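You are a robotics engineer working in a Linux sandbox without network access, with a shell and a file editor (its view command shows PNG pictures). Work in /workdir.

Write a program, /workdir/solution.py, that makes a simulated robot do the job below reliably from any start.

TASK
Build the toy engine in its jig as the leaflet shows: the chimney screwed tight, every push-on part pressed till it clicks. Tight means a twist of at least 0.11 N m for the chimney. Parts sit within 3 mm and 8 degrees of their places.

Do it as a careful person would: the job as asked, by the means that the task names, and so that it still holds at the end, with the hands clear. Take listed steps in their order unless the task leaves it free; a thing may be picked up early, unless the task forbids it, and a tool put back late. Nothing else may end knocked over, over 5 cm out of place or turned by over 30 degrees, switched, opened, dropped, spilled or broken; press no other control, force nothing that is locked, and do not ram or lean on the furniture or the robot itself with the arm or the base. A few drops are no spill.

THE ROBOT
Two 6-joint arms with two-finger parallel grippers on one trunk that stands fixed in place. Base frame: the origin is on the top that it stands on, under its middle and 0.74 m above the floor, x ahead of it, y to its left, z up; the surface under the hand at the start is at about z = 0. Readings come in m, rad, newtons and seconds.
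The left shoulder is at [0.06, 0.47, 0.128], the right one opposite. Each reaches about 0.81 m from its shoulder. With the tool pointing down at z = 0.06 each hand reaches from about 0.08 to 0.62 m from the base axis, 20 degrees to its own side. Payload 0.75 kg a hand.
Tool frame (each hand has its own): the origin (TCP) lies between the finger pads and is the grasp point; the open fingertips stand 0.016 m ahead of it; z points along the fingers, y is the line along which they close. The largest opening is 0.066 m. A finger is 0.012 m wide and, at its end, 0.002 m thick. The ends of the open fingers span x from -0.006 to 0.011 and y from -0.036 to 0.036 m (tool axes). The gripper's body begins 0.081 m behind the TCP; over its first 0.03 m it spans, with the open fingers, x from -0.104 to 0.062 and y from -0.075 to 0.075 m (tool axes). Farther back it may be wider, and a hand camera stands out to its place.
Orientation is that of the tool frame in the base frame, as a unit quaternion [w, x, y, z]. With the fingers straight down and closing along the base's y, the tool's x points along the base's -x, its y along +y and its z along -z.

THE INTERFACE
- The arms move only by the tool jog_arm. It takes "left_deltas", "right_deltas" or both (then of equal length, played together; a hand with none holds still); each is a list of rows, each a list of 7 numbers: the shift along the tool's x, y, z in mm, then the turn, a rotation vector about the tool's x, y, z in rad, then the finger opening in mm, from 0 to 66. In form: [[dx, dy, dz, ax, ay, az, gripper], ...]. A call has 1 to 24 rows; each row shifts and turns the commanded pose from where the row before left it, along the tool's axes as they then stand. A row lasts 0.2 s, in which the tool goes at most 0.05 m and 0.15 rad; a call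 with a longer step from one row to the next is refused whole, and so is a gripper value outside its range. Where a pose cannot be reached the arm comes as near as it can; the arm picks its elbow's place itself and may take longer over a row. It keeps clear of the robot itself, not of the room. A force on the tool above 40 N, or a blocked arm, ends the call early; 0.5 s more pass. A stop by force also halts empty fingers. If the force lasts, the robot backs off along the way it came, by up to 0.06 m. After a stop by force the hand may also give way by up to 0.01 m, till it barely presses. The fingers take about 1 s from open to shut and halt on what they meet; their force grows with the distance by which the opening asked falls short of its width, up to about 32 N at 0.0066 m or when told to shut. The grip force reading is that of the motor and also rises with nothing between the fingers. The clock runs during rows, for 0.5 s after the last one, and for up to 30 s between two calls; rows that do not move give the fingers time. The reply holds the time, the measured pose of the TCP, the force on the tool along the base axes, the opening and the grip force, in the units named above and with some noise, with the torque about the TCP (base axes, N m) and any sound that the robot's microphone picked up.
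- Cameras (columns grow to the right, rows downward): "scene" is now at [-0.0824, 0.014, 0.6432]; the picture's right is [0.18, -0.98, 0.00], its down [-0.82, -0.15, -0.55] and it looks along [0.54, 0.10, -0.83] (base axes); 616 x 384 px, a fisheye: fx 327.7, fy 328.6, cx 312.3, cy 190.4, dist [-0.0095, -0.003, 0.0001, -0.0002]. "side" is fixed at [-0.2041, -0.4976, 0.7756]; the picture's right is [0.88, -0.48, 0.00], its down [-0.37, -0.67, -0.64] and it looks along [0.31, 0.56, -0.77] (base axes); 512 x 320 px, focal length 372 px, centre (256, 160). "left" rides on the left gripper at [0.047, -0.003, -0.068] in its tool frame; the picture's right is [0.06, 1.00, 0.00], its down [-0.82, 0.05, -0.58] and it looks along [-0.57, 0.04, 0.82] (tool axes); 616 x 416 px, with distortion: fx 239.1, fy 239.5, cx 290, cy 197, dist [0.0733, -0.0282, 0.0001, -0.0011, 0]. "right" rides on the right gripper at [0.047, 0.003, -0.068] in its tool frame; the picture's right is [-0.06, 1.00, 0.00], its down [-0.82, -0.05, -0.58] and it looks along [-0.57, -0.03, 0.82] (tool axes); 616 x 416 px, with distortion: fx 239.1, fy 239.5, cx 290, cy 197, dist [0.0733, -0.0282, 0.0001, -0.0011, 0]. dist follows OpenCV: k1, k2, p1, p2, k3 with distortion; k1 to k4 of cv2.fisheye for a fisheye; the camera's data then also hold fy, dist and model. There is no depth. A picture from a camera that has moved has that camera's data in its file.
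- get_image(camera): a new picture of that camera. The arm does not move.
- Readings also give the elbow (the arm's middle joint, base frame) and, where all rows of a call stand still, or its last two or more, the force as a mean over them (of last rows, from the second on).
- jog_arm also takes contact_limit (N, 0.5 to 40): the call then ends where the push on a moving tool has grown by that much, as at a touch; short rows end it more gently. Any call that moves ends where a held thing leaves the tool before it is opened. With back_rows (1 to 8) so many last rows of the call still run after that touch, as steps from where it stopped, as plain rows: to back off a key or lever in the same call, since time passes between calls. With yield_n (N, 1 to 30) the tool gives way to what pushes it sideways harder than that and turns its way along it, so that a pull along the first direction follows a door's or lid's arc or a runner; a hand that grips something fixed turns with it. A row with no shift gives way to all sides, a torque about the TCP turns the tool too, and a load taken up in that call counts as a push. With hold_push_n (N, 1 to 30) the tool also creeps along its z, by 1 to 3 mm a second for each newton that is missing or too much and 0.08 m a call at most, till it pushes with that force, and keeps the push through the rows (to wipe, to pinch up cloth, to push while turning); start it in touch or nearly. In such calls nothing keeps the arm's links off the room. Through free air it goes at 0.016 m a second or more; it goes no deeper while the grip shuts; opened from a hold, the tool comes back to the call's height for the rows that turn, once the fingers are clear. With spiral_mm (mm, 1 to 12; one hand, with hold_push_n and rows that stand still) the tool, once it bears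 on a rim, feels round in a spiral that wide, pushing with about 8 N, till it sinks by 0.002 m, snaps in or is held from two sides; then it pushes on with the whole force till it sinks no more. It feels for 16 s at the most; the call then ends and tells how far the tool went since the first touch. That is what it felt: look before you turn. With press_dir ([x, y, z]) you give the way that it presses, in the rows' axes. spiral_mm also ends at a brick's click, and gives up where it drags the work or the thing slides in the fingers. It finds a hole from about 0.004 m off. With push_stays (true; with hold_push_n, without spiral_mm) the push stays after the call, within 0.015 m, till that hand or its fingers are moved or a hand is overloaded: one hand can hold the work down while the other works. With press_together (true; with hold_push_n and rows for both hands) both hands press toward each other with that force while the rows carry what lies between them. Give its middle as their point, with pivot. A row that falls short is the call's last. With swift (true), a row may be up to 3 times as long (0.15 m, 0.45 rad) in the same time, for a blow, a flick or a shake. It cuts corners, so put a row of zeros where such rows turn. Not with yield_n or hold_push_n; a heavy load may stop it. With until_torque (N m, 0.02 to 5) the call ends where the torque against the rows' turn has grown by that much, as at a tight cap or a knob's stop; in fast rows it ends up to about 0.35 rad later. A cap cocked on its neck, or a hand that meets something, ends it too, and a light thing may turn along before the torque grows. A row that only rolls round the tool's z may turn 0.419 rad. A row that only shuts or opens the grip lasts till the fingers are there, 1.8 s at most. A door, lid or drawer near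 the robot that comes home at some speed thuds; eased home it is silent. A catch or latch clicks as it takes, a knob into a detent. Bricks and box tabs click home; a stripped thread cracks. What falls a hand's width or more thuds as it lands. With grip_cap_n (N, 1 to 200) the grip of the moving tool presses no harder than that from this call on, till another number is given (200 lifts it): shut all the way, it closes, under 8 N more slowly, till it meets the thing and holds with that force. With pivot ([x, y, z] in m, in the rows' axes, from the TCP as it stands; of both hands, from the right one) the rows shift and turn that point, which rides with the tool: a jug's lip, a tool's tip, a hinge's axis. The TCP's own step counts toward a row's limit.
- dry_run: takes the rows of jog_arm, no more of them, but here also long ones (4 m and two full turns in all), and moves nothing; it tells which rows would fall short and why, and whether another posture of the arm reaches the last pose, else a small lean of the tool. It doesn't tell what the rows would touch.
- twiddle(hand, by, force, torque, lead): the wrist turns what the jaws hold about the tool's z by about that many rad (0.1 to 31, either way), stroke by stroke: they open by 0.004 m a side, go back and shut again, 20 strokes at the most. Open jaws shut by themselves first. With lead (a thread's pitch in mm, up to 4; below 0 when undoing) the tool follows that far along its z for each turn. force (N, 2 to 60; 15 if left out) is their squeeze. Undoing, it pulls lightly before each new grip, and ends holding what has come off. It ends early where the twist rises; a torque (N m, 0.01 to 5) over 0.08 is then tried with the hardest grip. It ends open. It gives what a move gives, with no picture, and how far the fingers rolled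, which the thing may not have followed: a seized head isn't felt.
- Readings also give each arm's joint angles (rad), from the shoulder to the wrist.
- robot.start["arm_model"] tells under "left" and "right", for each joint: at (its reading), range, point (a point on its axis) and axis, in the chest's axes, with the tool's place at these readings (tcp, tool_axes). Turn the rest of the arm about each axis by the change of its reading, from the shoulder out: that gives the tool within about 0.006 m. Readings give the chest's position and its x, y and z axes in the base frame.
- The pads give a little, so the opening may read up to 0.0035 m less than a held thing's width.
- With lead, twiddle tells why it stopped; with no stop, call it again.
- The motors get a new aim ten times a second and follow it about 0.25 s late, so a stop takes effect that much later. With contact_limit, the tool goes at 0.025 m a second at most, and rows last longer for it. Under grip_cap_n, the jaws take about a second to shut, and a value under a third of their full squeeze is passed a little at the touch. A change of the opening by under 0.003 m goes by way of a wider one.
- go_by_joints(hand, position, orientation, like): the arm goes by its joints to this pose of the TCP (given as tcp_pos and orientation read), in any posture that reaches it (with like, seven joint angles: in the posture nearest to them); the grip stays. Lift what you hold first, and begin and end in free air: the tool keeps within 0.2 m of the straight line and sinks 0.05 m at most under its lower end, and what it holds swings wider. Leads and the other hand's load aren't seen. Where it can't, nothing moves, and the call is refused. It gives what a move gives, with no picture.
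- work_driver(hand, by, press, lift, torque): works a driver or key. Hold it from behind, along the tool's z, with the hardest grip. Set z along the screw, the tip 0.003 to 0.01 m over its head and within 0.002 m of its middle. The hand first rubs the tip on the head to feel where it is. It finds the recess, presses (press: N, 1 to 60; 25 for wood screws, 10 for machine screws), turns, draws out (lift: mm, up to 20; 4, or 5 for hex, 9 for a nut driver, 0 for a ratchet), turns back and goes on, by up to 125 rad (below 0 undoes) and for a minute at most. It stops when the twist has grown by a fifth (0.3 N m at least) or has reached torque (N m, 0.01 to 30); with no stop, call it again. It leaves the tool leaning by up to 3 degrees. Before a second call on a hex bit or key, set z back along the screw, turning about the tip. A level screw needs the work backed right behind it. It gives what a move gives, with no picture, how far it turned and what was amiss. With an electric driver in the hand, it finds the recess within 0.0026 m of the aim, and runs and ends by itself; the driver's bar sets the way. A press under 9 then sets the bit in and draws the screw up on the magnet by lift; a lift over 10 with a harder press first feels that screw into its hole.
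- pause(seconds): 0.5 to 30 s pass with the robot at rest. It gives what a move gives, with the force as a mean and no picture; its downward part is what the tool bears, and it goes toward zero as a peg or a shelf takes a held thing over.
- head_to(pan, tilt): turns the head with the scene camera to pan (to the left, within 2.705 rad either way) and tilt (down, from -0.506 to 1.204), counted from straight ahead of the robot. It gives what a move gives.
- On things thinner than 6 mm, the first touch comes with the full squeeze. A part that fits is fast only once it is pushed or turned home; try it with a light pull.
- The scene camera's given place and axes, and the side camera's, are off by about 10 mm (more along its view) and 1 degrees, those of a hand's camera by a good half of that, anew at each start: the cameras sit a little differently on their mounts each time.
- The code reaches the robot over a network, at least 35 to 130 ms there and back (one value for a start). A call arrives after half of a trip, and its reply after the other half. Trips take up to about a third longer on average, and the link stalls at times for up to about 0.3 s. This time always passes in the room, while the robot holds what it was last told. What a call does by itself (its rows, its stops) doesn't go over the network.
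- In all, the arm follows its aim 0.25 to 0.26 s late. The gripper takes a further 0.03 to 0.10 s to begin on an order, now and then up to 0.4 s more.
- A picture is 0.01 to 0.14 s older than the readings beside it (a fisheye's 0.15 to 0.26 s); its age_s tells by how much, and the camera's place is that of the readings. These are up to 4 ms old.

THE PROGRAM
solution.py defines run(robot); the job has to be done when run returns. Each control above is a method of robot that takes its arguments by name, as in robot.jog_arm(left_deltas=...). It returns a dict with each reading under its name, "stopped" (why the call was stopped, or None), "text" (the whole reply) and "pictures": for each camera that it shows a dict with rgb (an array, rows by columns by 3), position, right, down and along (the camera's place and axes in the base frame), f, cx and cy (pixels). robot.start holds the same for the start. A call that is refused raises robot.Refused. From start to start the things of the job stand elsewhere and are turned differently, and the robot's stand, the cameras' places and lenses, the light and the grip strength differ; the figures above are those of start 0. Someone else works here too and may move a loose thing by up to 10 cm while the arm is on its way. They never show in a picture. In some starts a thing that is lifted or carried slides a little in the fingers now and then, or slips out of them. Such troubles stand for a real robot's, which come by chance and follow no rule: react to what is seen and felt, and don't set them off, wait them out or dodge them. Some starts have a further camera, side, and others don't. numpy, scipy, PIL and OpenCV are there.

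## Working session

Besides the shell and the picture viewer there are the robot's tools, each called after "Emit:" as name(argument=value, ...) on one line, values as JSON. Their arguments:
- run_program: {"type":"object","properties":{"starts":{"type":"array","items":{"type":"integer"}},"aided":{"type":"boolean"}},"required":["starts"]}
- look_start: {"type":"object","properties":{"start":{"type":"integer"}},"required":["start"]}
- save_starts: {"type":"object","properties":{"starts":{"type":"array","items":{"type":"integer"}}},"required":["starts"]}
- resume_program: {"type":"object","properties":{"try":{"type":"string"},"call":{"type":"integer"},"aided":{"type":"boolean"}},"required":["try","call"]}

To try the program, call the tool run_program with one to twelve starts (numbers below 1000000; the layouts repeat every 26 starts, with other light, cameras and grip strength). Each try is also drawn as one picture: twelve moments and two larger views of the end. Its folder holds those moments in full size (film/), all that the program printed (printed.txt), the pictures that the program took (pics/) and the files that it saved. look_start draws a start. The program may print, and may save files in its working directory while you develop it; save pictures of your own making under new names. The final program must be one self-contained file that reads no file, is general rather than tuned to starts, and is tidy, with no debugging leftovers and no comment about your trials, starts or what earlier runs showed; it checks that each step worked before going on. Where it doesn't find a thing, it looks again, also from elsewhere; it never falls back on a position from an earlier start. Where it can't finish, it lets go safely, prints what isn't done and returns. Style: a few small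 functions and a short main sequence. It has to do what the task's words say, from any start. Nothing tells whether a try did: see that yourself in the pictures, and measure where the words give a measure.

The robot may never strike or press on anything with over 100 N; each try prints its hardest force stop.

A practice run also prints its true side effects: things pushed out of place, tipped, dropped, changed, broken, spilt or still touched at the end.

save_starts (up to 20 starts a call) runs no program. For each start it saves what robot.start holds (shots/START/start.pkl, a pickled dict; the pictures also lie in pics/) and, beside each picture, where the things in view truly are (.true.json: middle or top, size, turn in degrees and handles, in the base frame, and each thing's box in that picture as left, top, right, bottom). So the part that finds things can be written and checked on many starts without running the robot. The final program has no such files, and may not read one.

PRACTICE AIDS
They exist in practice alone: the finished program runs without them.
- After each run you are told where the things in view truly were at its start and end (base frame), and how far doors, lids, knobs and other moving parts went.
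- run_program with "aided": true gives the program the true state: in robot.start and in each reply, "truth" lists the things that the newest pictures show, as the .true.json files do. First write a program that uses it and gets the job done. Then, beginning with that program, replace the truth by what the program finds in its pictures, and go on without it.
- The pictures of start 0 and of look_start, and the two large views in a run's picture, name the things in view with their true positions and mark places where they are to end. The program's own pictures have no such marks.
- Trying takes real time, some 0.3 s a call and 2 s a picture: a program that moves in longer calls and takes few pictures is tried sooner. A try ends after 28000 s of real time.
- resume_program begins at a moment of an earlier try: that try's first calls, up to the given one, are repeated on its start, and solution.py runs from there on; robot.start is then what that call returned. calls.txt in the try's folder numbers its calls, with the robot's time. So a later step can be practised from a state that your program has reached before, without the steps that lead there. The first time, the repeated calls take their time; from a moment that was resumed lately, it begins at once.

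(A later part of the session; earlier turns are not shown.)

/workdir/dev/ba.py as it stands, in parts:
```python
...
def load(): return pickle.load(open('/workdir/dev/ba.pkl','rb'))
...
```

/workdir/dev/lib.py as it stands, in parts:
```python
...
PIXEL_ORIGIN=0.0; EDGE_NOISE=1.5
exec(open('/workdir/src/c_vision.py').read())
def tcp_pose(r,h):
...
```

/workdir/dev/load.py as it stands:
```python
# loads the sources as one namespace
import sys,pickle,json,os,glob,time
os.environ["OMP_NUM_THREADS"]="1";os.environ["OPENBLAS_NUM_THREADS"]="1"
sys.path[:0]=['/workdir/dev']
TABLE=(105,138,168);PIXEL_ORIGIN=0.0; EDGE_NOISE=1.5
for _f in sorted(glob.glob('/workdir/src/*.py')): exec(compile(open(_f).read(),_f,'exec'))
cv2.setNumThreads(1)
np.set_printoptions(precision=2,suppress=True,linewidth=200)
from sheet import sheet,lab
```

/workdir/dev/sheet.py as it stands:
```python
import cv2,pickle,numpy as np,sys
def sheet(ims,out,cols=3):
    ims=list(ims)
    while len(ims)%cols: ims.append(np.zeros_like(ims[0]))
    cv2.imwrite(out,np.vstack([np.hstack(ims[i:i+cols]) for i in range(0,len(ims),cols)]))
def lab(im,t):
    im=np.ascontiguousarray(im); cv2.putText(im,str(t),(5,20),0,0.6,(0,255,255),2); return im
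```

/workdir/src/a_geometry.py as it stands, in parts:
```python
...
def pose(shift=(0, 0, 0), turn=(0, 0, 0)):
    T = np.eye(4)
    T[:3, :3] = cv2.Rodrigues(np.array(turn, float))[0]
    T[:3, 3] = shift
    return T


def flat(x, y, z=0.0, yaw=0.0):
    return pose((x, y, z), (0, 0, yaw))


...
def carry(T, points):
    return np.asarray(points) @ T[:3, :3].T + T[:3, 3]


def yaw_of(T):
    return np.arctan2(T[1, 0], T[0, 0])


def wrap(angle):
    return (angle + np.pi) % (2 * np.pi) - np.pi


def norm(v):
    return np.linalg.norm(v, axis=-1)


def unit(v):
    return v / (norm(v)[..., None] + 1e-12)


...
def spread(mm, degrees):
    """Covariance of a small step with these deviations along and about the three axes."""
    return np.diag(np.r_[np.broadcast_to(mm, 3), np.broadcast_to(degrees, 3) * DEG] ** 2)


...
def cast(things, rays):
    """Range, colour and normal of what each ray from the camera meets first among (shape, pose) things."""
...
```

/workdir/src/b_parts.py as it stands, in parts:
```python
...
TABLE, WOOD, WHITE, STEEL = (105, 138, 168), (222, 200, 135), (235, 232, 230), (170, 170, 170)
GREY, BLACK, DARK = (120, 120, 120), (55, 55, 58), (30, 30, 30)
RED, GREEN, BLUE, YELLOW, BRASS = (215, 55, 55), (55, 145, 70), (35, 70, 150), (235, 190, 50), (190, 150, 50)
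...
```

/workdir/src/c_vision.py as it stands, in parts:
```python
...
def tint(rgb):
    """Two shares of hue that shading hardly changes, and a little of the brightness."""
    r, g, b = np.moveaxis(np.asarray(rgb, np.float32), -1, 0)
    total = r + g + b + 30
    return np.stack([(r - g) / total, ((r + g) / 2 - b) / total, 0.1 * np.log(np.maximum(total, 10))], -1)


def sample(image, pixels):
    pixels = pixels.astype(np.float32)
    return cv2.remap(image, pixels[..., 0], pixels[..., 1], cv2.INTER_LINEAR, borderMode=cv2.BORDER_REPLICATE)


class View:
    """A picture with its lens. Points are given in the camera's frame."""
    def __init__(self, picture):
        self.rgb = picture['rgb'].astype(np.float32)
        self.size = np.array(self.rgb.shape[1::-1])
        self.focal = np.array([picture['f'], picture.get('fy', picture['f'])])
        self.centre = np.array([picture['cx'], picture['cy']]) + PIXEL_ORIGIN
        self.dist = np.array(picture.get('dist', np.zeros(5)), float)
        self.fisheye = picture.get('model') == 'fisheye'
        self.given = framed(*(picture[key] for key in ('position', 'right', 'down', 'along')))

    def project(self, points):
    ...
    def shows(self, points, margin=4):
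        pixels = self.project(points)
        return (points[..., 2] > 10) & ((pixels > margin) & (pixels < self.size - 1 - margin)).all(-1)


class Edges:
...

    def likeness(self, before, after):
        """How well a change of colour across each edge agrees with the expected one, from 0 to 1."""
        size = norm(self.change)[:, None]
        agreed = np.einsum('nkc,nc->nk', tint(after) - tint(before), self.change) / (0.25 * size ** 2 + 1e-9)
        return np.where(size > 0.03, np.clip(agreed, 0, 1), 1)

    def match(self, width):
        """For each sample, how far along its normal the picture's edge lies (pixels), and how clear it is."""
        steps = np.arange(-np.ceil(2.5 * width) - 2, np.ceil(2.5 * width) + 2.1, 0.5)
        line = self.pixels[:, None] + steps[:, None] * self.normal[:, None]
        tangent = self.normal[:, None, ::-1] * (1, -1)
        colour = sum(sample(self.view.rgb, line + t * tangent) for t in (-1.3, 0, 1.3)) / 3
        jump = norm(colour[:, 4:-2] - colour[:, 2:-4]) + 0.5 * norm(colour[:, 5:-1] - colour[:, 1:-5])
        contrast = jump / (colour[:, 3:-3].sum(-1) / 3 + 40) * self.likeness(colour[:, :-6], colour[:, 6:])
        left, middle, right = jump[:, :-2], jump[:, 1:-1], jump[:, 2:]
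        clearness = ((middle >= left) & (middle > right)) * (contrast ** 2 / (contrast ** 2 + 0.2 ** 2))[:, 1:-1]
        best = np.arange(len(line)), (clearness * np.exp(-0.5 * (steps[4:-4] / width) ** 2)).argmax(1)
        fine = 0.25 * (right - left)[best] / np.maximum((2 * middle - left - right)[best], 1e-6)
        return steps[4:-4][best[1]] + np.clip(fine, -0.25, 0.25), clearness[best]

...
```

Emit:
run_program(starts=[4,8,12,15], aided=true)

```text
start 4: the program ran to its end; ended at 75 s after 65 calls; force stops 0; side effects: none; picture: runs/010_start4/film.png
truly, at the start (base frame, m): engine chassis middle [0.06, 0.299, 0.012], turned -100.0 degrees; geared wheelset middle [0.14, 0.26, 0.026], turned -90.0 degrees; plain wheelset middle [0.14, 0.312, 0.026], turned -90.0 degrees; plain wheelset middle [0.14, 0.208, 0.026], turned -90.0 degrees; engine motor middle [0.283, 0.098, 0.008], turned -88.0 degrees; ballast weight middle [0.331, 0.239, 0.011], turned -84.0 degrees; green boiler middle [0.16, -0.206, 0.025], turned -100.0 degrees; green cell middle [0.294, 0.318, 0.007], turned -119.0 degrees; red footplate middle [0.015, -0.203, 0.035], turned -83.0 degrees; chimney middle [0.346, -0.08, 0.015], turned -80.0 degrees; yellow dome middle [0.226, -0.175, 0.009], turned -89.0 degrees; headlamp middle [0.111, -0.165, 0.009], turned -95.0 degrees; blue cab middle [0.14, -0.348, 0.022], turned -113.0 degrees; cab roof middle [0.294, -0.143, 0.007], turned -86.0 degrees; coal bunker middle [0.285, -0.307, 0.012], turned -107.0 degrees; engine leaflet middle [0.498, -0.112, 0.133], turned -98.0 degrees
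truly, at the end (base frame, m): engine chassis middle [0.06, 0.299, 0.012], turned -100.0 degrees; geared wheelset middle [0.14, 0.26, 0.026], turned -90.0 degrees; plain wheelset middle [0.14, 0.312, 0.026], turned -90.0 degrees; plain wheelset middle [0.14, 0.208, 0.026], turned -90.0 degrees; engine motor middle [0.283, 0.098, 0.008], turned -88.0 degrees; ballast weight middle [0.331, 0.239, 0.011], turned -84.0 degrees; green boiler middle [0.16, -0.206, 0.025], turned -100.0 degrees; green cell middle [0.294, 0.318, 0.007], turned -119.0 degrees; red footplate middle [0.015, -0.203, 0.035], turned -83.0 degrees; chimney middle [0.346, -0.08, 0.015], turned -80.0 degrees; yellow dome middle [0.226, -0.175, 0.009], turned -89.0 degrees; headlamp middle [0.111, -0.165, 0.009], turned -95.0 degrees; blue cab middle [0.14, -0.348, 0.022], turned -113.0 degrees; cab roof middle [0.294, -0.143, 0.007], turned -86.0 degrees; coal bunker middle [0.285, -0.307, 0.012], turned -107.0 degrees; label feeder middle [0.196, -0.72, 0.038], turned -90.0 degrees

start 8: the program ran to its end; ended at 76 s after 65 calls; force stops 0; side effects: none; picture: runs/010_start8/film.png
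truly, at the start (base frame, m): engine chassis middle [0.055, 0.251, 0.012], turned -95.0 degrees; geared wheelset middle [0.14, 0.26, 0.026], turned -90.0 degrees; plain wheelset middle [0.14, 0.312, 0.026], turned -90.0 degrees; plain wheelset middle [0.14, 0.208, 0.026], turned -90.0 degrees; engine motor middle [0.294, 0.062, 0.008], turned -85.0 degrees; ballast weight middle [0.301, 0.151, 0.011], turned -79.0 degrees; green boiler middle [0.128, -0.179, 0.025], turned -96.0 degrees; green cell middle [0.204, 0.398, 0.007], turned -117.0 degrees; red footplate middle [0.029, -0.227, 0.035], turned -74.0 degrees; chimney middle [0.299, -0.04, 0.015], turned -112.0 degrees; yellow dome middle [0.185, -0.2, 0.009], turned -96.0 degrees; headlamp middle [0.238, -0.19, 0.009], turned -113.0 degrees; blue cab middle [0.161, -0.285, 0.022], turned -114.0 degrees; cab roof middle [0.287, -0.128, 0.007], turned -57.0 degrees; coal bunker middle [0.406, -0.202, 0.012], turned -109.0 degrees; engine leaflet middle [0.468, 0.07, 0.133], turned -81.0 degrees
truly, at the end (base frame, m): engine chassis middle [0.055, 0.251, 0.012], turned -95.0 degrees; geared wheelset middle [0.14, 0.26, 0.026], turned -90.0 degrees; plain wheelset middle [0.14, 0.312, 0.026], turned -90.0 degrees; plain wheelset middle [0.14, 0.208, 0.026], turned -90.0 degrees; engine motor middle [0.294, 0.062, 0.008], turned -85.0 degrees; ballast weight middle [0.301, 0.151, 0.011], turned -79.0 degrees; green boiler middle [0.128, -0.179, 0.025], turned -96.0 degrees; green cell middle [0.204, 0.398, 0.007], turned -117.0 degrees; red footplate middle [0.029, -0.227, 0.035], turned -74.0 degrees; chimney middle [0.299, -0.04, 0.015], turned -112.0 degrees; yellow dome middle [0.185, -0.2, 0.009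], turned -96.0 degrees; headlamp middle [0.238, -0.19, 0.009], turned -113.0 degrees; blue cab middle [0.161, -0.285, 0.022], turned -114.0 degrees; cab roof middle [0.287, -0.128, 0.007], turned -57.0 degrees; coal bunker middle [0.406, -0.202, 0.012], turned -109.0 degrees; label feeder middle [0.196, -0.72, 0.038], turned -90.0 degrees

start 12: the program ran to its end; ended at 76 s after 65 calls; force stops 0; side effects: none; picture: runs/010_start12/film.png
truly, at the start (base frame, m): engine chassis middle [0.038, 0.197, 0.012], turned -102.0 degrees; geared wheelset middle [0.14, 0.26, 0.026], turned -90.0 degrees; plain wheelset middle [0.14, 0.312, 0.026], turned -90.0 degrees; plain wheelset middle [0.14, 0.208, 0.026], turned -90.0 degrees; engine motor middle [0.199, 0.197, 0.008], turned -90.0 degrees; ballast weight middle [0.203, 0.308, 0.011], turned -99.0 degrees; green boiler middle [0.127, -0.183, 0.025], turned -99.0 degrees; green cell middle [0.261, 0.347, 0.007], turned -76.0 degrees; red footplate middle [0.033, -0.164, 0.035], turned -76.0 degrees; chimney middle [0.232, -0.141, 0.015], turned -62.0 degrees; yellow dome middle [0.202, -0.187, 0.009], turned -106.0 degrees; headlamp middle [0.178, -0.228, 0.009], turned -107.0 degrees; blue cab middle [0.233, -0.329, 0.022], turned -120.0 degrees; cab roof middle [0.311, -0.169, 0.007], turned -92.0 degrees; coal bunker middle [0.281, -0.231, 0.012], turned -81.0 degrees; engine leaflet middle [0.408, 0.096, 0.133], turned -96.0 degrees
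truly, at the end (base frame, m): engine chassis middle [0.038, 0.197, 0.012], turned -102.0 degrees; geared wheelset middle [0.14, 0.26, 0.026], turned -90.0 degrees; plain wheelset middle [0.14, 0.312, 0.026], turned -90.0 degrees; plain wheelset middle [0.14, 0.208, 0.026], turned -90.0 degrees; engine motor middle [0.199, 0.197, 0.008], turned -90.0 degrees; ballast weight middle [0.203, 0.308, 0.011], turned -99.0 degrees; green boiler middle [0.127, -0.183, 0.025], turned -99.0 degrees; green cell middle [0.261, 0.347, 0.007], turned -76.0 degrees; red footplate middle [0.033, -0.164, 0.035], turned -76.0 degrees; chimney middle [0.232, -0.141, 0.015], turned -62.0 degrees; yellow dome middle [0.202, -0.187, 0.009], turned -106.0 degrees; headlamp middle [0.178, -0.228, 0.009], turned -107.0 degrees; blue cab middle [0.233, -0.329, 0.022], turned -120.0 degrees; cab roof middle [0.311, -0.169, 0.007], turned -92.0 degrees; coal bunker middle [0.281, -0.231, 0.012], turned -81.0 degrees; label feeder middle [0.196, -0.72, 0.038], turned -90.0 degrees

start 15: the program ran to its end; ended at 79 s after 65 calls; force stops 0; side effects: none; picture: runs/010_start15/film.png
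truly, at the start (base frame, m): engine chassis middle [0.049, 0.259, 0.012], turned -83.0 degrees; geared wheelset middle [0.14, 0.26, 0.026], turned -90.0 degrees; plain wheelset middle [0.14, 0.312, 0.026], turned -90.0 degrees; plain wheelset middle [0.14, 0.208, 0.026], turned -90.0 degrees; engine motor middle [0.282, 0.147, 0.008], turned -110.0 degrees; ballast weight middle [0.224, 0.271, 0.011], turned -91.0 degrees; green boiler middle [0.09, -0.177, 0.025], turned -83.0 degrees; green cell middle [0.279, 0.239, 0.007], turned -89.0 degrees; red footplate middle [0.01, -0.166, 0.035], turned -98.0 degrees; chimney middle [0.267, -0.027, 0.015], turned -128.0 degrees; yellow dome middle [0.168, -0.118, 0.009], turned -86.0 degrees; headlamp middle [0.258, -0.202, 0.009], turned -93.0 degrees; blue cab middle [0.177, -0.277, 0.022], turned -89.0 degrees; cab roof middle [0.317, -0.191, 0.007], turned -69.0 degrees; coal bunker middle [0.275, -0.287, 0.012], turned -90.0 degrees; engine leaflet middle [0.453, 0.096, 0.133], turned -101.0 degrees
truly, at the end (base frame, m): engine chassis middle [0.049, 0.259, 0.012], turned -83.0 degrees; geared wheelset middle [0.14, 0.26, 0.026], turned -90.0 degrees; plain wheelset middle [0.14, 0.312, 0.026], turned -90.0 degrees; plain wheelset middle [0.14, 0.208, 0.026], turned -90.0 degrees; engine motor middle [0.282, 0.147, 0.008], turned -110.0 degrees; ballast weight middle [0.224, 0.271, 0.011], turned -91.0 degrees; green boiler middle [0.09, -0.177, 0.025], turned -83.0 degrees; green cell middle [0.279, 0.239, 0.007], turned -89.0 degrees; red footplate middle [0.01, -0.166, 0.035], turned -98.0 degrees; chimney middle [0.267, -0.027, 0.015], turned -128.0 degrees; yellow dome middle [0.168, -0.118, 0.009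], turned -86.0 degrees; headlamp middle [0.258, -0.202, 0.009], turned -93.0 degrees; blue cab middle [0.177, -0.277, 0.022], turned -89.0 degrees; cab roof middle [0.317, -0.191, 0.007], turned -69.0 degrees; coal bunker middle [0.275, -0.287, 0.012], turned -90.0 degrees; label feeder middle [0.196, -0.72, 0.038], turned -90.0 degrees
```

```bash
cd /workdir; cut -c1-150 runs/010_start4/log.txt; python - <<'E'
exec(open('/workdir/dev/load.py').read())
D=pickle.load(open('/workdir/runs/010_start12/log.pkl','rb'))
ims=[cv2.resize(e['pic']['rgb'][:,:,::-1],(462,300),interpolation=cv2.INTER_AREA) for e in D['L'][:9]+D['L'][13:16]]
sheet(ims,'/workdir/pics/t.png',3)
E
```

```text
True
True
True
True
left [167.4   38.91 198.29] True [ 1.32  0.32  1.25 -0.    1.59 -0.25] 66.0 None
left [146.2   51.03 134.9 ] True [ 1.42  0.12  1.76 -0.13  1.03  0.51] 66.0 None
left [187.73  48.28 134.9 ] True [ 1.18  0.22  1.62  0.23  1.17 -1.08] 40.2 None
left [167.4  140.62 154.3 ] True [ 1.1  -0.33  2.29  0.45  0.66 -0.75] 10.1 None
left [167.4  -33.   149.78] False [ 1.1  -0.33  2.29  0.45  0.66 -0.75] 10.1 None
left [210.07  23.93 131.82] True [ 1.11  0.53  1.18  0.3   1.6  -0.47] 29.9 None
left [134.92  23.93 136.54] True [ 1.52  0.34  1.44 -0.28  1.36  0.  ] 49.9 None
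left [167.4   13.95 101.45] True [ 1.33  0.43  1.4  -0.    1.32 -0.23] 66.10000000000001 None
True
True
right [167.55   2.31 199.02] True [ 1.35  0.49  1.   -0.01  1.68 -0.23] 66.19999999999999 None
right [187.29  -7.38 135.93] True [ 1.21  0.34  1.44  0.23  1.21 -1.04] 66.19999999999999 None
right [146.89 -10.31 135.93] True [ 1.44  0.25  1.57 -0.14  1.1   0.52] 40.300000000000004 None
right [ 167.55 -100.04  155.59] True [ 1.17 -0.2   2.17  0.41  0.62 -0.66] 10.0 None
right [167.55  74.41 149.93] False [ 1.17 -0.2   2.17  0.4   0.62 -0.66] 10.0 None
right [210.47  17.28 132.45] True [ 1.15  0.69  0.89  0.32  1.71 -0.4 ] 29.9 None
right [134.88  17.28 137.29] True [ 1.53  0.47  1.24 -0.26  1.43 -0.02] 50.0 None
right [167.55  27.26 102.19] True [ 1.35  0.58  1.13  0.    1.43 -0.21] 66.0 None
```

View /workdir/pics/t.png

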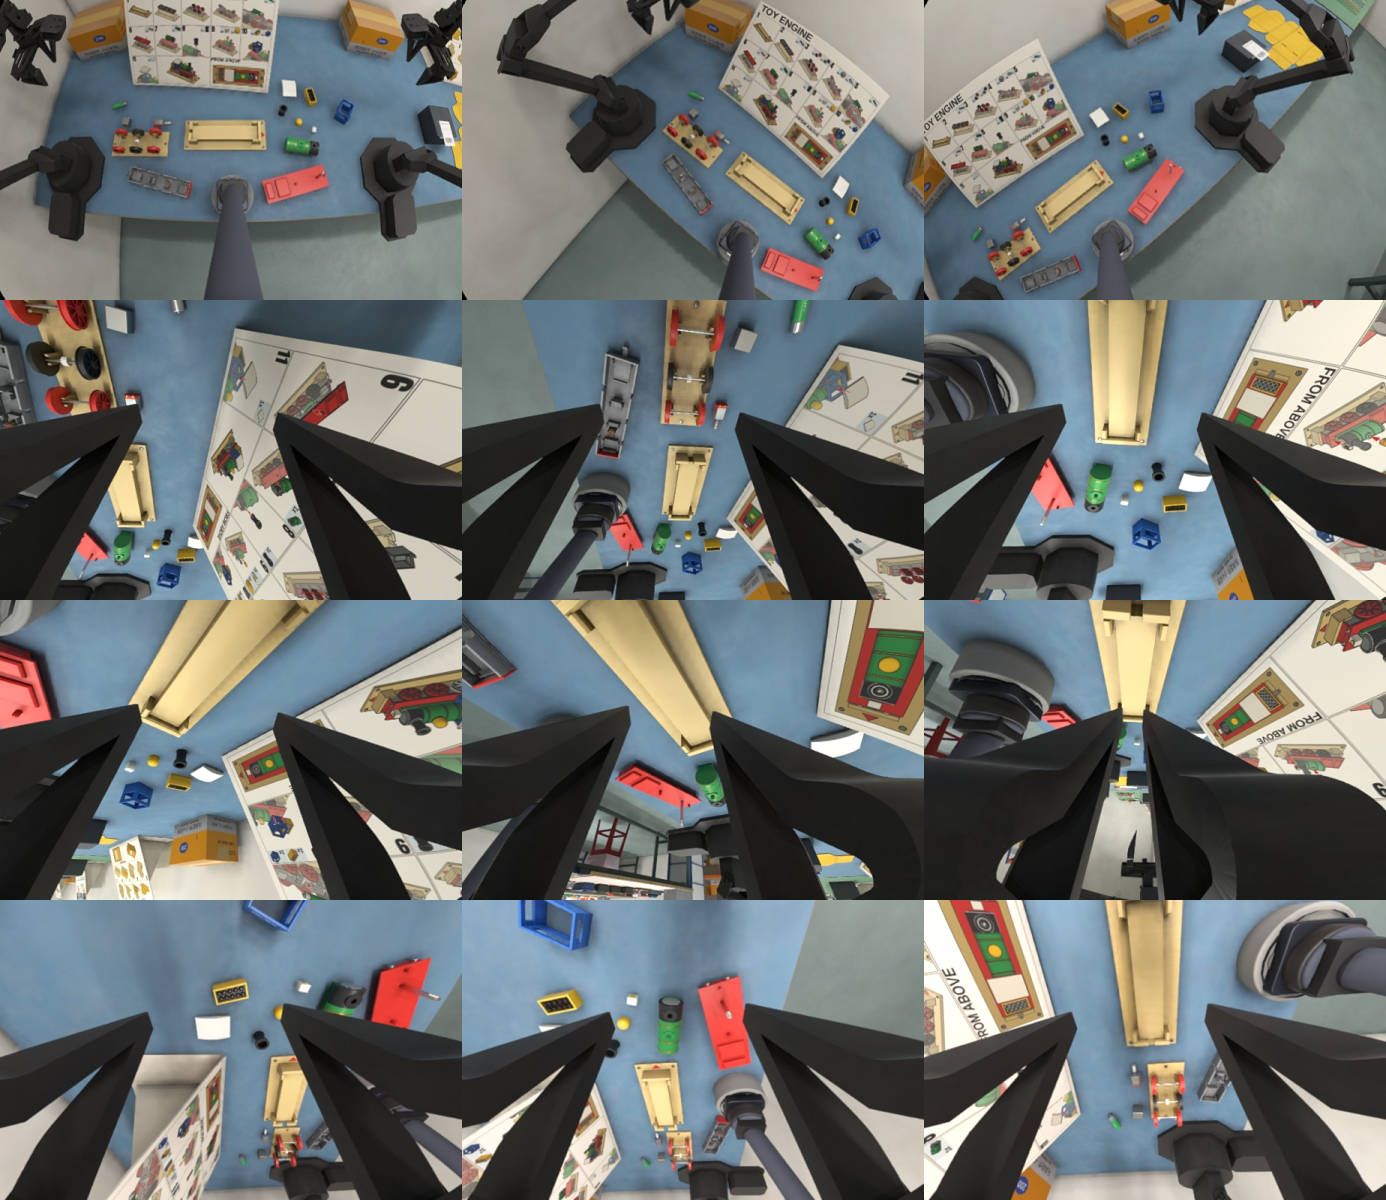

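```bash
cd /workdir && python - <<'E'
s=open('src/c_vision.py').read()
s=s.replace('''        self.rgb = picture['rgb'].astype(np.float32)
''','''        self.rgb = balanced(picture['rgb'].astype(np.float32))
''')
s=s.replace('''def sample(image''','''def likeness(tints, colour, shading=0.35):
    """How much each tint looks like the colour, from 0 to 1."""
    expected = tint(colour)
    hue = (norm((tints - expected)[..., :2]) / (0.035 + 0.3 * norm(expected[:2]))) ** 2
    return np.exp(-0.5 * (hue + ((tints - expected)[..., 2] / (0.1 * shading)) ** 2))


def balanced(rgb):
    """The picture with its brightness and colour cast set so that the table has its usual colour."""
    few = rgb[::4, ::4]
    for _ in range(2):
        table = norm((tint(few) - tint(TABLE))[..., :2]) < 0.055
        if table.mean() > 0.02:
            gain = (TABLE / np.percentile(few[table], 60, axis=0)).astype(np.float32)
            rgb, few = rgb * gain, few * gain
    return rgb


def sample(image''')
s=s.replace("def likeness(self, before","def agreement(self, before").replace("self.likeness(","self.agreement(")
s+='''

def footprint(group):
    """Points on the top of a group with their colours, and points round it at its foot and at its top."""
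    corners = np.vstack([carry(T, shape.corners) for shape, T in group])
    pitch = np.sqrt(np.prod(np.ptp(corners[:, :2], axis=0)) / 60)
    low, high = corners.min(0), corners.max(0)
    xs, ys = (np.linspace(a + 1.5, b - 1.5, max(3, round((b - a) / pitch))) for a, b in zip(low[:2], high[:2]))
    eye = np.array([0, 0, 5000.0])
    rays = unit(np.array([(x, y, 0) for x in xs for y in ys]) - eye)
    reach, colours, _ = cast([(shape, pose(-eye) @ T) for shape, T in group], rays)
    top, colours = (eye + rays * reach[:, None])[reach < 9e3], colours[reach < 9e3]
    outline = cv2.convexHull(corners[:, :2].astype(np.float32))[:, 0]
    outline = np.vstack([outline, outline[:1]])
    run = np.r_[0, np.cumsum(norm(np.diff(outline, axis=0)))]
    rim = np.column_stack([np.interp(np.linspace(0, run[-1], 32, endpoint=False), run, axis) for axis in outline.T])
    rim += 5 * unit(np.roll(rim, -1, 0) - np.roll(rim, 1, 0))[:, ::-1] * (1, -1)
    heights = top[norm(rim[:, None] - top[:, :2]).argmin(1), 2]
    return top, colours, np.vstack([np.c_[rim, 0 * heights], np.c_[rim, heights]])


def spot(view, group, middle, radius, count=3):
    """The likeliest (merit, pose) pairs of a group that stands on the table within radius of middle."""
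    top, colours, rim = footprint(group)
    palette, which = np.unique(colours, axis=0, return_inverse=True)
    tints, camera = tint(view.rgb), inv(view.pose)
    maps = np.stack([*[likeness(tints, colour) for colour in palette], likeness(tints, TABLE, 0.7)])
    points, which = np.vstack([top, rim]), np.r_[which.ravel(), np.full(len(rim), len(palette))]

    def merit(places, yaws, some=slice(None)):
        feet = carry(camera, np.c_[places, np.zeros(len(places))])
        pixels = view.project(feet)
        slopes = np.stack([(view.project(feet + 30 * axis) - view.project(feet - 30 * axis)) / 60 for axis in camera[:3, :3].T], 1)
        turned = np.vstack([carry(flat(0, 0, 0, yaw), points[some]) for yaw in yaws])
        at = (pixels[:, None] + turned @ slopes + 0.5).astype(int).clip(0, view.size - 1)
        seen = maps[np.tile(which[some], len(yaws)), at[..., 1], at[..., 0]].reshape(len(places), len(yaws), -1)
        on = (which[some] < len(palette)).sum()
        return seen[..., :on].mean(-1) * seen[..., on:].reshape(*seen.shape[:2], 2, -1).max(2).mean(-1)

    line = np.arange(-radius, radius, 2.0 + norm(rim[:, :2]).max() / 25)
    places = np.stack(np.meshgrid(line, line), -1).reshape(-1, 2)
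    places = places[norm(places) < radius] + middle[:2]
    centres = carry(camera, np.c_[places, np.full(len(places), np.median(top[:, 2]))])
    places, centres = places[view.shows(centres)], centres[view.shows(centres)]
    near = cv2.blur(maps[:-1].max(0), (5, 5))
    places = places[sample(near, view.project(centres)[None])[0] > 0.25] if len(places) else places
    if not len(places):
        return []
    yaws, found = np.arange(0, 360, 15) * DEG, []
    merits = np.vstack([merit(part, yaws, slice(0, None, 2)) for part in np.array_split(places, 1 + len(places) // 500)])
    for _ in range(count):
        place, yaw = np.unravel_index(merits.argmax(), merits.shape)
        merits[norm(places - places[place]) < 20] = 0
        close = places[place] + np.mgrid[-4:5, -4:5].reshape(2, -1).T
        turns = yaws[yaw] + np.r_[np.arange(-12, 13, 3), np.arange(168, 193, 3)] * DEG
        fine = merit(close, turns)
        place, yaw = np.unravel_index(fine.argmax(), fine.shape)
        found.append((fine.max(), flat(*close[place], 0, turns[yaw])))
    return sorted(found, key=lambda pair: -pair[0])
'''
open('src/c_vision.py','w').write(s)
E
cat >> dev/load.py <<'E'
TRUE={'engine chassis':'chassis','geared wheelset':'geared wheelset','plain wheelset':'wheelset','engine motor':'motor','ballast weight':'weight','green boiler':'boiler','green cell':'cell','red footplate':'footplate','chimney':'chimney','yellow dome':'dome','headlamp':'headlamp','blue cab':'cab','cab roof':'roof','coal bunker':'bunker','engine leaflet':'leaflet'}
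def truth_poses(tr):
    out={}
    for t in (tr['things'] if isinstance(tr,dict) else tr):
        n=TRUE.get(t['name'])
        if n:
            c=np.array(t['centre'])*1000; T=flat(c[0],c[1],c[2] if 'wheel' in n else c[2]-t['size'][2]*500,t['yaw']*DEG)
            out[n]=T@flat(6.5,0) if n=='chassis' else T
    return out
E
cat > dev/det1.py <<'E'
exec(open('/workdir/dev/load.py').read())
I=np.eye(4)
for s in (4,8,12,15):
    D=pickle.load(open('/workdir/runs/010_start%d/log.pkl'%s,'rb')); e=D['L'][0]
    v=View(e['pic']); v.pose=v.given; T=truth_poses(e['truth']); T['jig']=flat(165,20,0,-90*DEG); T['rack']=flat(140,260,0,-90*DEG)
    out=[];t=time.time()
    for n in T:
        if 'wheel' in n or n=='leaflet': continue
        g=[(SHAPES[n],I)]
        if n=='rack': g+=[(SHAPES[k],flat(x,0,26)) for k,x in(('wheelset',-52),('geared wheelset',0),('wheelset',52))]
        c=spot(v,g,np.array([150,0]),520)
        good=[(m,P) for m,P in c if norm(P[:2,3]-T[n][:2,3])<25]; bad=[m for m,P in c if norm(P[:2,3]-T[n][:2,3])>=40]
        out.append('%s %.2f/%.2f'%(n,good[0][0] if good else 0,max(bad+[0]))+(' [%d %d %d]'%(*(good[0][1]-T[n])[:2,3],wrap(yaw_of(good[0][1])-yaw_of(T[n]))/DEG) if good else ''))
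    print(s,'%.1fs'%(time.time()-t),'; '.join(out))
E
python dev/det1.py
```

```text
Traceback (most recent call last):
  File "/workdir/dev/det1.py", line 11, in <module>
    c=spot(v,g,np.array([150,0]),520)
  File "/workdir/src/c_vision.py", line 225, in spot
    places = places[sample(near, view.project(centres)[None])[0] > 0.25] if len(places) else places
                    ~~~~~~^^^^^^^^^^^^^^^^^^^^^^^^^^^^^^^^^^^
  File "/workdir/src/c_vision.py", line 32, in sample
    return cv2.remap(image, pixels[..., 0], pixels[..., 1], cv2.INTER_LINEAR, borderMode=cv2.BORDER_REPLICATE)
           ~~~~~~~~~^^^^^^^^^^^^^^^^^^^^^^^^^^^^^^^^^^^^^^^^^^^^^^^^^^^^^^^^^^^^^^^^^^^^^^^^^^^^^^^^^^^^^^^^^^
cv2.error: OpenCV(4.12.0) /io/opencv/modules/imgproc/src/imgwarp.cpp:1713: error: (-215:Assertion failed) dst.cols < SHRT_MAX && dst.rows < SHRT_MAX && src.cols < SHRT_MAX && src.rows < SHRT_MAX in function 'remap'
```

```bash
cd /workdir && python - <<'E'
s=open('src/c_vision.py').read()
s=s.replace('''    places, centres = places[view.shows(centres)], centres[view.shows(centres)]
    near = cv2.blur(maps[:-1].max(0), (5, 5))
    places = places[sample(near, view.project(centres)[None])[0] > 0.25] if len(places) else places
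''','''    columns, rows = view.project(centres).astype(int).clip(0, view.size - 1).T
    places = places[view.shows(centres) & (cv2.blur(maps[:-1].max(0), (5, 5))[rows, columns] > 0.25)]
''')
open('src/c_vision.py','w').write(s)
E
python dev/det1.py
```

```text
4 6.7s chassis 0.38/0.32 [3 -12 0]; motor 0.00/0.48; weight 0.79/0.61 [2 -6 93]; boiler 0.49/0.24 [-5 -3 -1]; cell 0.48/0.34 [4 -4 -1]; footplate 0.17/0.11 [-2 -1 0]; chimney 0.00/0.47; dome 0.58/0.23 [-3 -4 -27]; headlamp 0.77/0.69 [-4 -3 103]; cab 0.71/0.00 [-10 5 -88]; roof 0.83/0.40 [-2 -6 179]; bunker 0.25/0.16 [-6 -4 -178]; jig 0.68/0.00 [0 -5 0]; rack 0.00/0.35
8 6.9s chassis 0.48/0.35 [1 -9 0]; motor 0.00/0.53; weight 0.80/0.68 [0 -6 -86]; boiler 0.52/0.00 [0 -1 -5]; cell 0.49/0.34 [-1 -11 5]; footplate 0.22/0.18 [0 9 -178]; chimney 0.00/0.46; dome 0.64/0.35 [0 -1 -126]; headlamp 0.81/0.69 [0 -2 172]; cab 0.71/0.00 [1 -1 -177]; roof 0.68/0.47 [0 -3 0]; bunker 0.00/0.20; jig 0.73/0.00 [0 -4 0]; rack 0.00/0.39
12 7.9s chassis 0.56/0.00 [13 7 0]; motor 0.00/0.51; weight 0.00/0.44; boiler 0.51/0.00 [15 1 -2]; cell 0.00/0.30; footplate 0.25/0.20 [11 16 -179]; chimney 0.50/0.49 [21 2 -82]; dome 0.70/0.31 [19 0 75]; headlamp 0.71/0.61 [18 1 22]; cab 0.70/0.00 [5 3 -176]; roof 0.52/0.51 [8 2 176]; bunker 0.23/0.19 [21 -1 -177]; jig 0.42/0.00 [12 -10 -173]; rack 0.00/0.34
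15 9.1s chassis 0.47/0.29 [16 -6 1]; motor 0.00/0.51; weight 0.85/0.46 [20 1 -179]; boiler 0.48/0.00 [18 -16 -4]; cell 0.62/0.27 [22 0 -1]; footplate 0.18/0.19 [15 11 -175]; chimney 0.00/0.46; dome 0.00/0.27; headlamp 0.00/0.69; cab 0.64/0.00 [14 -10 2]; roof 0.00/0.52; bunker 0.00/0.19; jig 0.66/0.00 [21 -4 0]; rack 0.00/0.41
```

```bash
cd /workdir && python - <<'E'
exec(open('/workdir/dev/load.py').read())
ims=[]
for s in (4,15):
    D=pickle.load(open('/workdir/runs/010_start%d/log.pkl'%s,'rb')); v=View(D['L'][0]['pic'])
    ims.append(cv2.resize(v.rgb.clip(0,255).astype(np.uint8)[70:270,110:510,::-1],None,fx=3,fy=3,interpolation=cv2.INTER_CUBIC))
sheet(ims,'/workdir/pics/t.png',1)
E
```

```text
(no output)
```

View /workdir/pics/t.png

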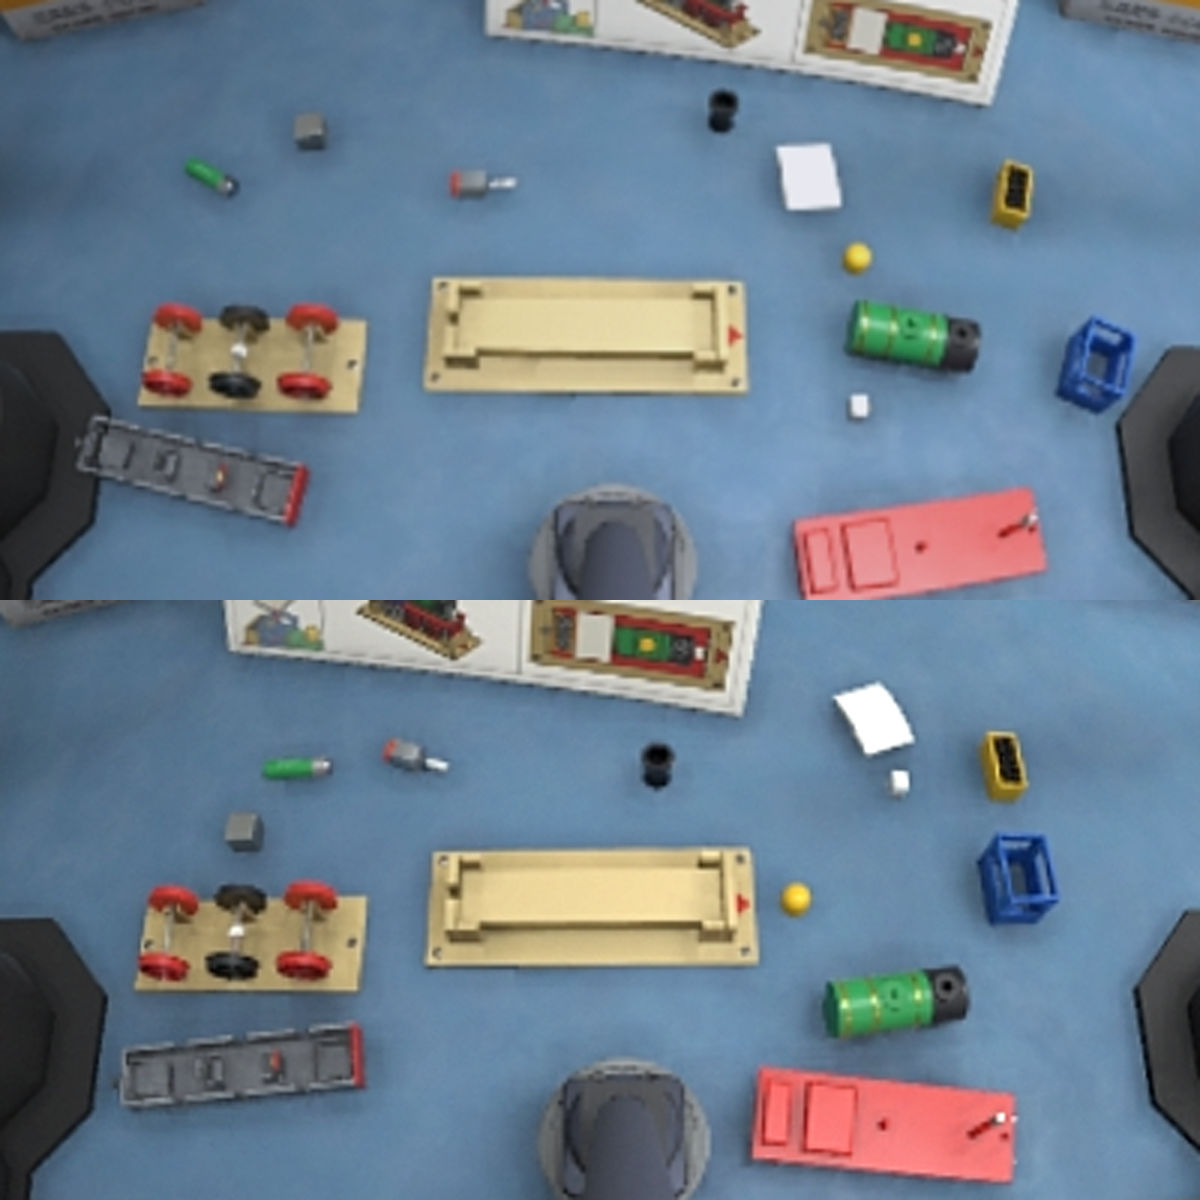

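```bash
cd /workdir && cat > dev/det2.py <<'E'
exec(open('/workdir/dev/load.py').read())
I=np.eye(4); import collections
C=collections.defaultdict(list)
for s in (4,8,12,15):
    D=pickle.load(open('/workdir/runs/010_start%d/log.pkl'%s,'rb')); e=D['L'][0]
    v=View(e['pic']); v.pose=v.given; T=truth_poses(e['truth']); T['jig']=flat(165,20,0,-90*DEG)
    out=[]
    for n in T:
        if 'wheel' in n or n=='leaflet': continue
        g=[(SHAPES[n],I)]
        f=Fit(v,g,inv(v.pose)@T[n],spread([12,12,1],[.5,.5,3]))
        out.append('%s %.2f'%(n,f.quality))
        top,col,rim=footprint(g)
        px=sample(v.rgb,v.project(carry(f.pose,top))[None])[0]
        for c in np.unique(col,axis=0): C[n,tuple(c.astype(int).tolist())].append(np.median(px[(col==c).all(1)],0).astype(int).tolist())
    print(s,out)
    for k,p in dict(floor=(300,340),wall=(10,330),pole=(310,330),base=(100,200),leaf=(300,76)).items(): C[k].append(v.rgb[p[1],p[0]].astype(int).tolist())
for k,v in C.items(): print(k,v)
E
python dev/det2.py
```

```text
4 ['chassis 0.53', 'motor 0.54', 'weight 0.43', 'boiler 0.70', 'cell 0.45', 'footplate 0.80', 'chimney 0.68', 'dome 0.87', 'headlamp 0.76', 'cab 0.67', 'roof 0.90', 'bunker 0.70', 'jig 0.66']
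8 ['chassis 0.53', 'motor 0.61', 'weight 0.50', 'boiler 0.70', 'cell 0.48', 'footplate 0.74', 'chimney 0.64', 'dome 0.88', 'headlamp 0.70', 'cab 0.69', 'roof 0.91', 'bunker 0.74', 'jig 0.65']
12 ['chassis 0.55', 'motor 0.27', 'weight 0.64', 'boiler 0.72', 'cell 0.00', 'footplate 0.75', 'chimney 0.66', 'dome 0.84', 'headlamp 0.69', 'cab 0.60', 'roof 0.91', 'bunker 0.73', 'jig 0.59']
15 ['chassis 0.58', 'motor 0.63', 'weight 0.53', 'boiler 0.70', 'cell 0.52', 'footplate 0.72', 'chimney 0.69', 'dome 0.78', 'headlamp 0.65', 'cab 0.67', 'roof 0.85', 'bunker 0.73', 'jig 0.57']
('chassis', (120, 120, 120)) [[95, 101, 109], [98, 104, 113], [106, 109, 117], [98, 102, 107]]
('chassis', (215, 55, 55)) [[140, 82, 89], [142, 70, 76], [122, 101, 110], [131, 79, 85]]
('motor', (170, 170, 170)) [[131, 129, 138], [138, 142, 155], [144, 61, 63], [131, 136, 141]]
('motor', (215, 55, 55)) [[137, 90, 96], [163, 97, 95], [161, 70, 66], [150, 96, 95]]
('motor', (235, 232, 230)) [[169, 183, 197], [172, 184, 197], [115, 122, 121], [202, 216, 223]]
('weight', (120, 120, 120)) [[114, 118, 121], [126, 128, 127], [131, 66, 58], [145, 67, 56]]
('boiler', (30, 30, 30)) [[49, 51, 53], [22, 21, 21], [43, 43, 45], [37, 38, 39]]
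('boiler', (55, 55, 58)) [[73, 87, 93], [69, 81, 80], [70, 79, 80], [60, 72, 74]]
('boiler', (55, 145, 70)) [[76, 149, 104], [73, 145, 98], [81, 155, 104], [77, 155, 98]]
('boiler', (190, 150, 50)) [[89, 129, 87], [94, 138, 97], [97, 154, 93], [89, 151, 93]]
('cell', (55, 145, 70)) [[60, 121, 89], [58, 121, 91], [75, 99, 124], [60, 137, 87]]
('cell', (170, 170, 170)) [[87, 99, 107], [88, 104, 106], [81, 109, 135], [138, 153, 144]]
('footplate', (170, 170, 170)) [[210, 175, 178], [185, 184, 194], [177, 104, 100], [199, 108, 105]]
('footplate', (215, 55, 55)) [[216, 129, 137], [207, 115, 120], [226, 113, 115], [239, 119, 119]]
('chimney', (30, 30, 30)) [[20, 22, 26], [18, 20, 22], [25, 26, 27], [14, 15, 17]]
('chimney', (55, 55, 58)) [[48, 57, 68], [62, 70, 81], [52, 57, 61], [46, 53, 61]]
('dome', (235, 190, 50)) [[212, 195, 96], [214, 193, 94], [224, 197, 83], [233, 200, 72]]
('headlamp', (235, 232, 230)) [[226, 231, 239], [228, 238, 239], [240, 250, 260], [249, 254, 253]]
('cab', (35, 70, 150)) [[63, 103, 168], [55, 93, 155], [59, 94, 160], [47, 84, 147]]
('roof', (235, 232, 230)) [[232, 232, 240], [252, 261, 263], [250, 254, 257], [269, 272, 265]]
('bunker', (30, 30, 30)) [[47, 39, 19], [45, 37, 24], [38, 34, 18], [32, 28, 17]]
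('bunker', (235, 190, 50)) [[153, 146, 112], [158, 153, 98], [155, 140, 73], [147, 133, 65]]
('jig', (222, 200, 135)) [[199, 190, 156], [198, 188, 152], [205, 189, 148], [218, 200, 151]]
floor [[66, 72, 86], [45, 47, 54], [73, 78, 93], [53, 55, 64]]
wall [[146, 149, 148], [148, 150, 149], [171, 172, 169], [170, 172, 165]]
pole [[78, 84, 102], [57, 59, 70], [78, 84, 99], [58, 63, 73]]
base [[43, 44, 46], [40, 41, 41], [44, 45, 45], [39, 40, 41]]
leaf [[107, 132, 106], [227, 228, 222], [196, 196, 193], [91, 67, 51]]
```

```bash
cd /workdir && python - <<'E'
s=open('src/c_vision.py').read()
a=s.index("def likeness(tints"); b=s.index("def balanced")
s=s[:a]+'''def likeness(tints, colour):
    """How much each tint looks like the colour, be it shaded or blurred into the table's: from 0 to 1."""
    seen, expected = tints - tint(TABLE), tint(colour) - tint(TABLE)
    size = norm(expected[:2])
    if size == 0:
        return np.exp(-0.5 * norm(seen / (0.025, 0.035, 0.06)) ** 2)
    share = np.clip(seen[..., :2] @ expected[:2] / size ** 2, 0.45 if size > 0.2 else 0.75, 1.3)
    miss = seen - share[..., None] * expected
    return np.exp(-0.5 * norm(miss / (0.02 + 0.1 * size, 0.02 + 0.1 * size, 0.05 if size > 0.2 else 0.03)) ** 2)


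'''+s[b:]
a=s.index("def footprint"); b=s.index("    outline = cv2.convexHull")
s=s[:a]+'''def footprint(group):
    """Points on the top of a group with their colours, and points round it at its foot and at its top."""
    corners = np.vstack([carry(T, shape.corners) for shape, T in group])
    eye, random = np.array([0, 0, 5000.0]), np.random.default_rng(0)
    rays = unit(random.uniform(corners.min(0) + 1, corners.max(0) - 1, (2000, 3)) - eye)
    reach, colours, _ = cast([(shape, pose(-eye) @ T) for shape, T in group], rays)
    top, colours = (eye + rays * reach[:, None])[reach < 9e3], colours[reach < 9e3]
    rarity = (colours[:, None] == colours).all(-1).sum(1) ** -0.5
    chosen = random.choice(len(top), 64, replace=False, p=rarity / rarity.sum())
    top, colours = top[chosen], colours[chosen]
'''+s[b:]
s=s.replace("maps = np.stack([*[likeness(tints, colour) for colour in palette], likeness(tints, TABLE, 0.7)])","maps = np.stack([likeness(tints, colour) for colour in [*palette, TABLE]])")
open('src/c_vision.py','w').write(s)
s=open('src/b_parts.py').read()
s=s.replace("(170, 170, 170)","(145, 145, 145)").replace("GREY, BLACK, DARK = (120, 120, 120)","GREY, BLACK, DARK = (115, 115, 115)")
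open('src/b_parts.py','w').write(s)
E
python dev/det1.py
```

```text
4 26.4s chassis 0.44/0.31 [3 -8 178]; motor 0.76/0.41 [0 -6 0]; weight 0.89/0.64 [2 -7 -90]; boiler 0.52/0.00 [-3 -7 -2]; cell 0.58/0.37 [3 -4 -6]; footplate 0.46/0.37 [-6 0 -177]; chimney 0.00/0.44; dome 0.87/0.48 [-2 -4 38]; headlamp 0.91/0.69 [-1 -3 -90]; cab 0.85/0.00 [-5 -5 179]; roof 0.92/0.00 [0 -7 0]; bunker 0.29/0.26 [-12 -4 179]; jig 0.85/0.00 [0 -5 0]; rack 0.00/0.33
8 20.0s chassis 0.47/0.32 [3 -8 -1]; motor 0.76/0.39 [-1 -5 0]; weight 0.86/0.73 [2 -5 0]; boiler 0.50/0.00 [0 -4 -5]; cell 0.62/0.36 [-1 -11 -3]; footplate 0.59/0.44 [3 0 179]; chimney 0.44/0.44 [0 -3 -76]; dome 0.86/0.48 [1 -3 36]; headlamp 0.91/0.66 [1 -1 1]; cab 0.82/0.00 [2 -3 -176]; roof 0.73/0.00 [1 -3 176]; bunker 0.32/0.24 [-1 0 178]; jig 0.88/0.00 [1 -4 0]; rack 0.00/0.32
12 21.0s chassis 0.52/0.44 [15 13 -180]; motor 0.00/0.41; weight 0.00/0.42; boiler 0.45/0.00 [17 -1 -5]; cell 0.00/0.43; footplate 0.42/0.39 [15 8 178]; chimney 0.58/0.44 [23 0 94]; dome 0.85/0.48 [21 0 -11]; headlamp 0.83/0.63 [20 0 -67]; cab 0.75/0.00 [8 2 0]; roof 0.52/0.50 [4 0 179]; bunker 0.24/0.25 [14 -4 176]; jig 0.46/0.00 [5 2 5]; rack 0.00/0.34
15 21.2s chassis 0.39/0.28 [15 9 0]; motor 0.00/0.48; weight 0.85/0.62 [23 2 9]; boiler 0.36/0.00 [17 -8 -7]; cell 0.75/0.36 [24 1 -1]; footplate 0.00/0.40; chimney 0.00/0.40; dome 0.00/0.48; headlamp 0.00/0.69; cab 0.54/0.00 [16 -5 -82]; roof 0.00/0.48; bunker 0.00/0.24; jig 0.47/0.43 [5 -5 -9]; rack 0.00/0.32
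```

```bash
cd /workdir && python - <<'E'
exec(open('/workdir/dev/load.py').read())
D=pickle.load(open('/workdir/runs/010_start15/log.pkl','rb')); v=View(D['L'][0]['pic']); v.pose=v.given
t=tint(v.rgb); ims=[]
for c in (TABLE,WOOD,GREY,BLACK,RED,YELLOW):
    ims.append(lab(cv2.cvtColor((likeness(t,c)*255).astype(np.uint8),cv2.COLOR_GRAY2BGR)[40:300],c))
sheet(ims,'/workdir/pics/t.png',2)
import cProfile,pstats
cProfile.run("print(spot(v,[(SHAPES['jig'],np.eye(4))],np.array([150,0]),520)[0]);spot(v,[(SHAPES['chassis'],np.eye(4))],np.array([150,0]),520)",'/tmp/p');pstats.Stats('/tmp/p').sort_stats('tottime').print_stats(4)
E
```

```text
(np.float64(0.46739408945123034), array([[ -0.16,   0.99,   0.  , 170.44],
       [ -0.99,  -0.16,   0.  ,  14.44],
       [  0.  ,   0.  ,   1.  ,   0.  ],
       [  0.  ,   0.  ,   0.  ,   1.  ]]))
Mon Dec 21 18:07:12 2026    /tmp/p

         26258 function calls (26236 primitive calls) in 2.549 seconds

   Ordered by: internal time
   List reduced from 249 to 4 due to restriction <4>

   ncalls  tottime  percall  cumtime  percall filename:lineno(function)
       41    1.452    0.035    2.006    0.049 /workdir/src/c_vision.py:213(merit)
      375    0.322    0.001    0.322    0.001 {method 'reduce' of 'numpy.ufunc' objects}
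        2    0.181    0.091    0.354    0.177 /workdir/src/c_vision.py:186(footprint)
```

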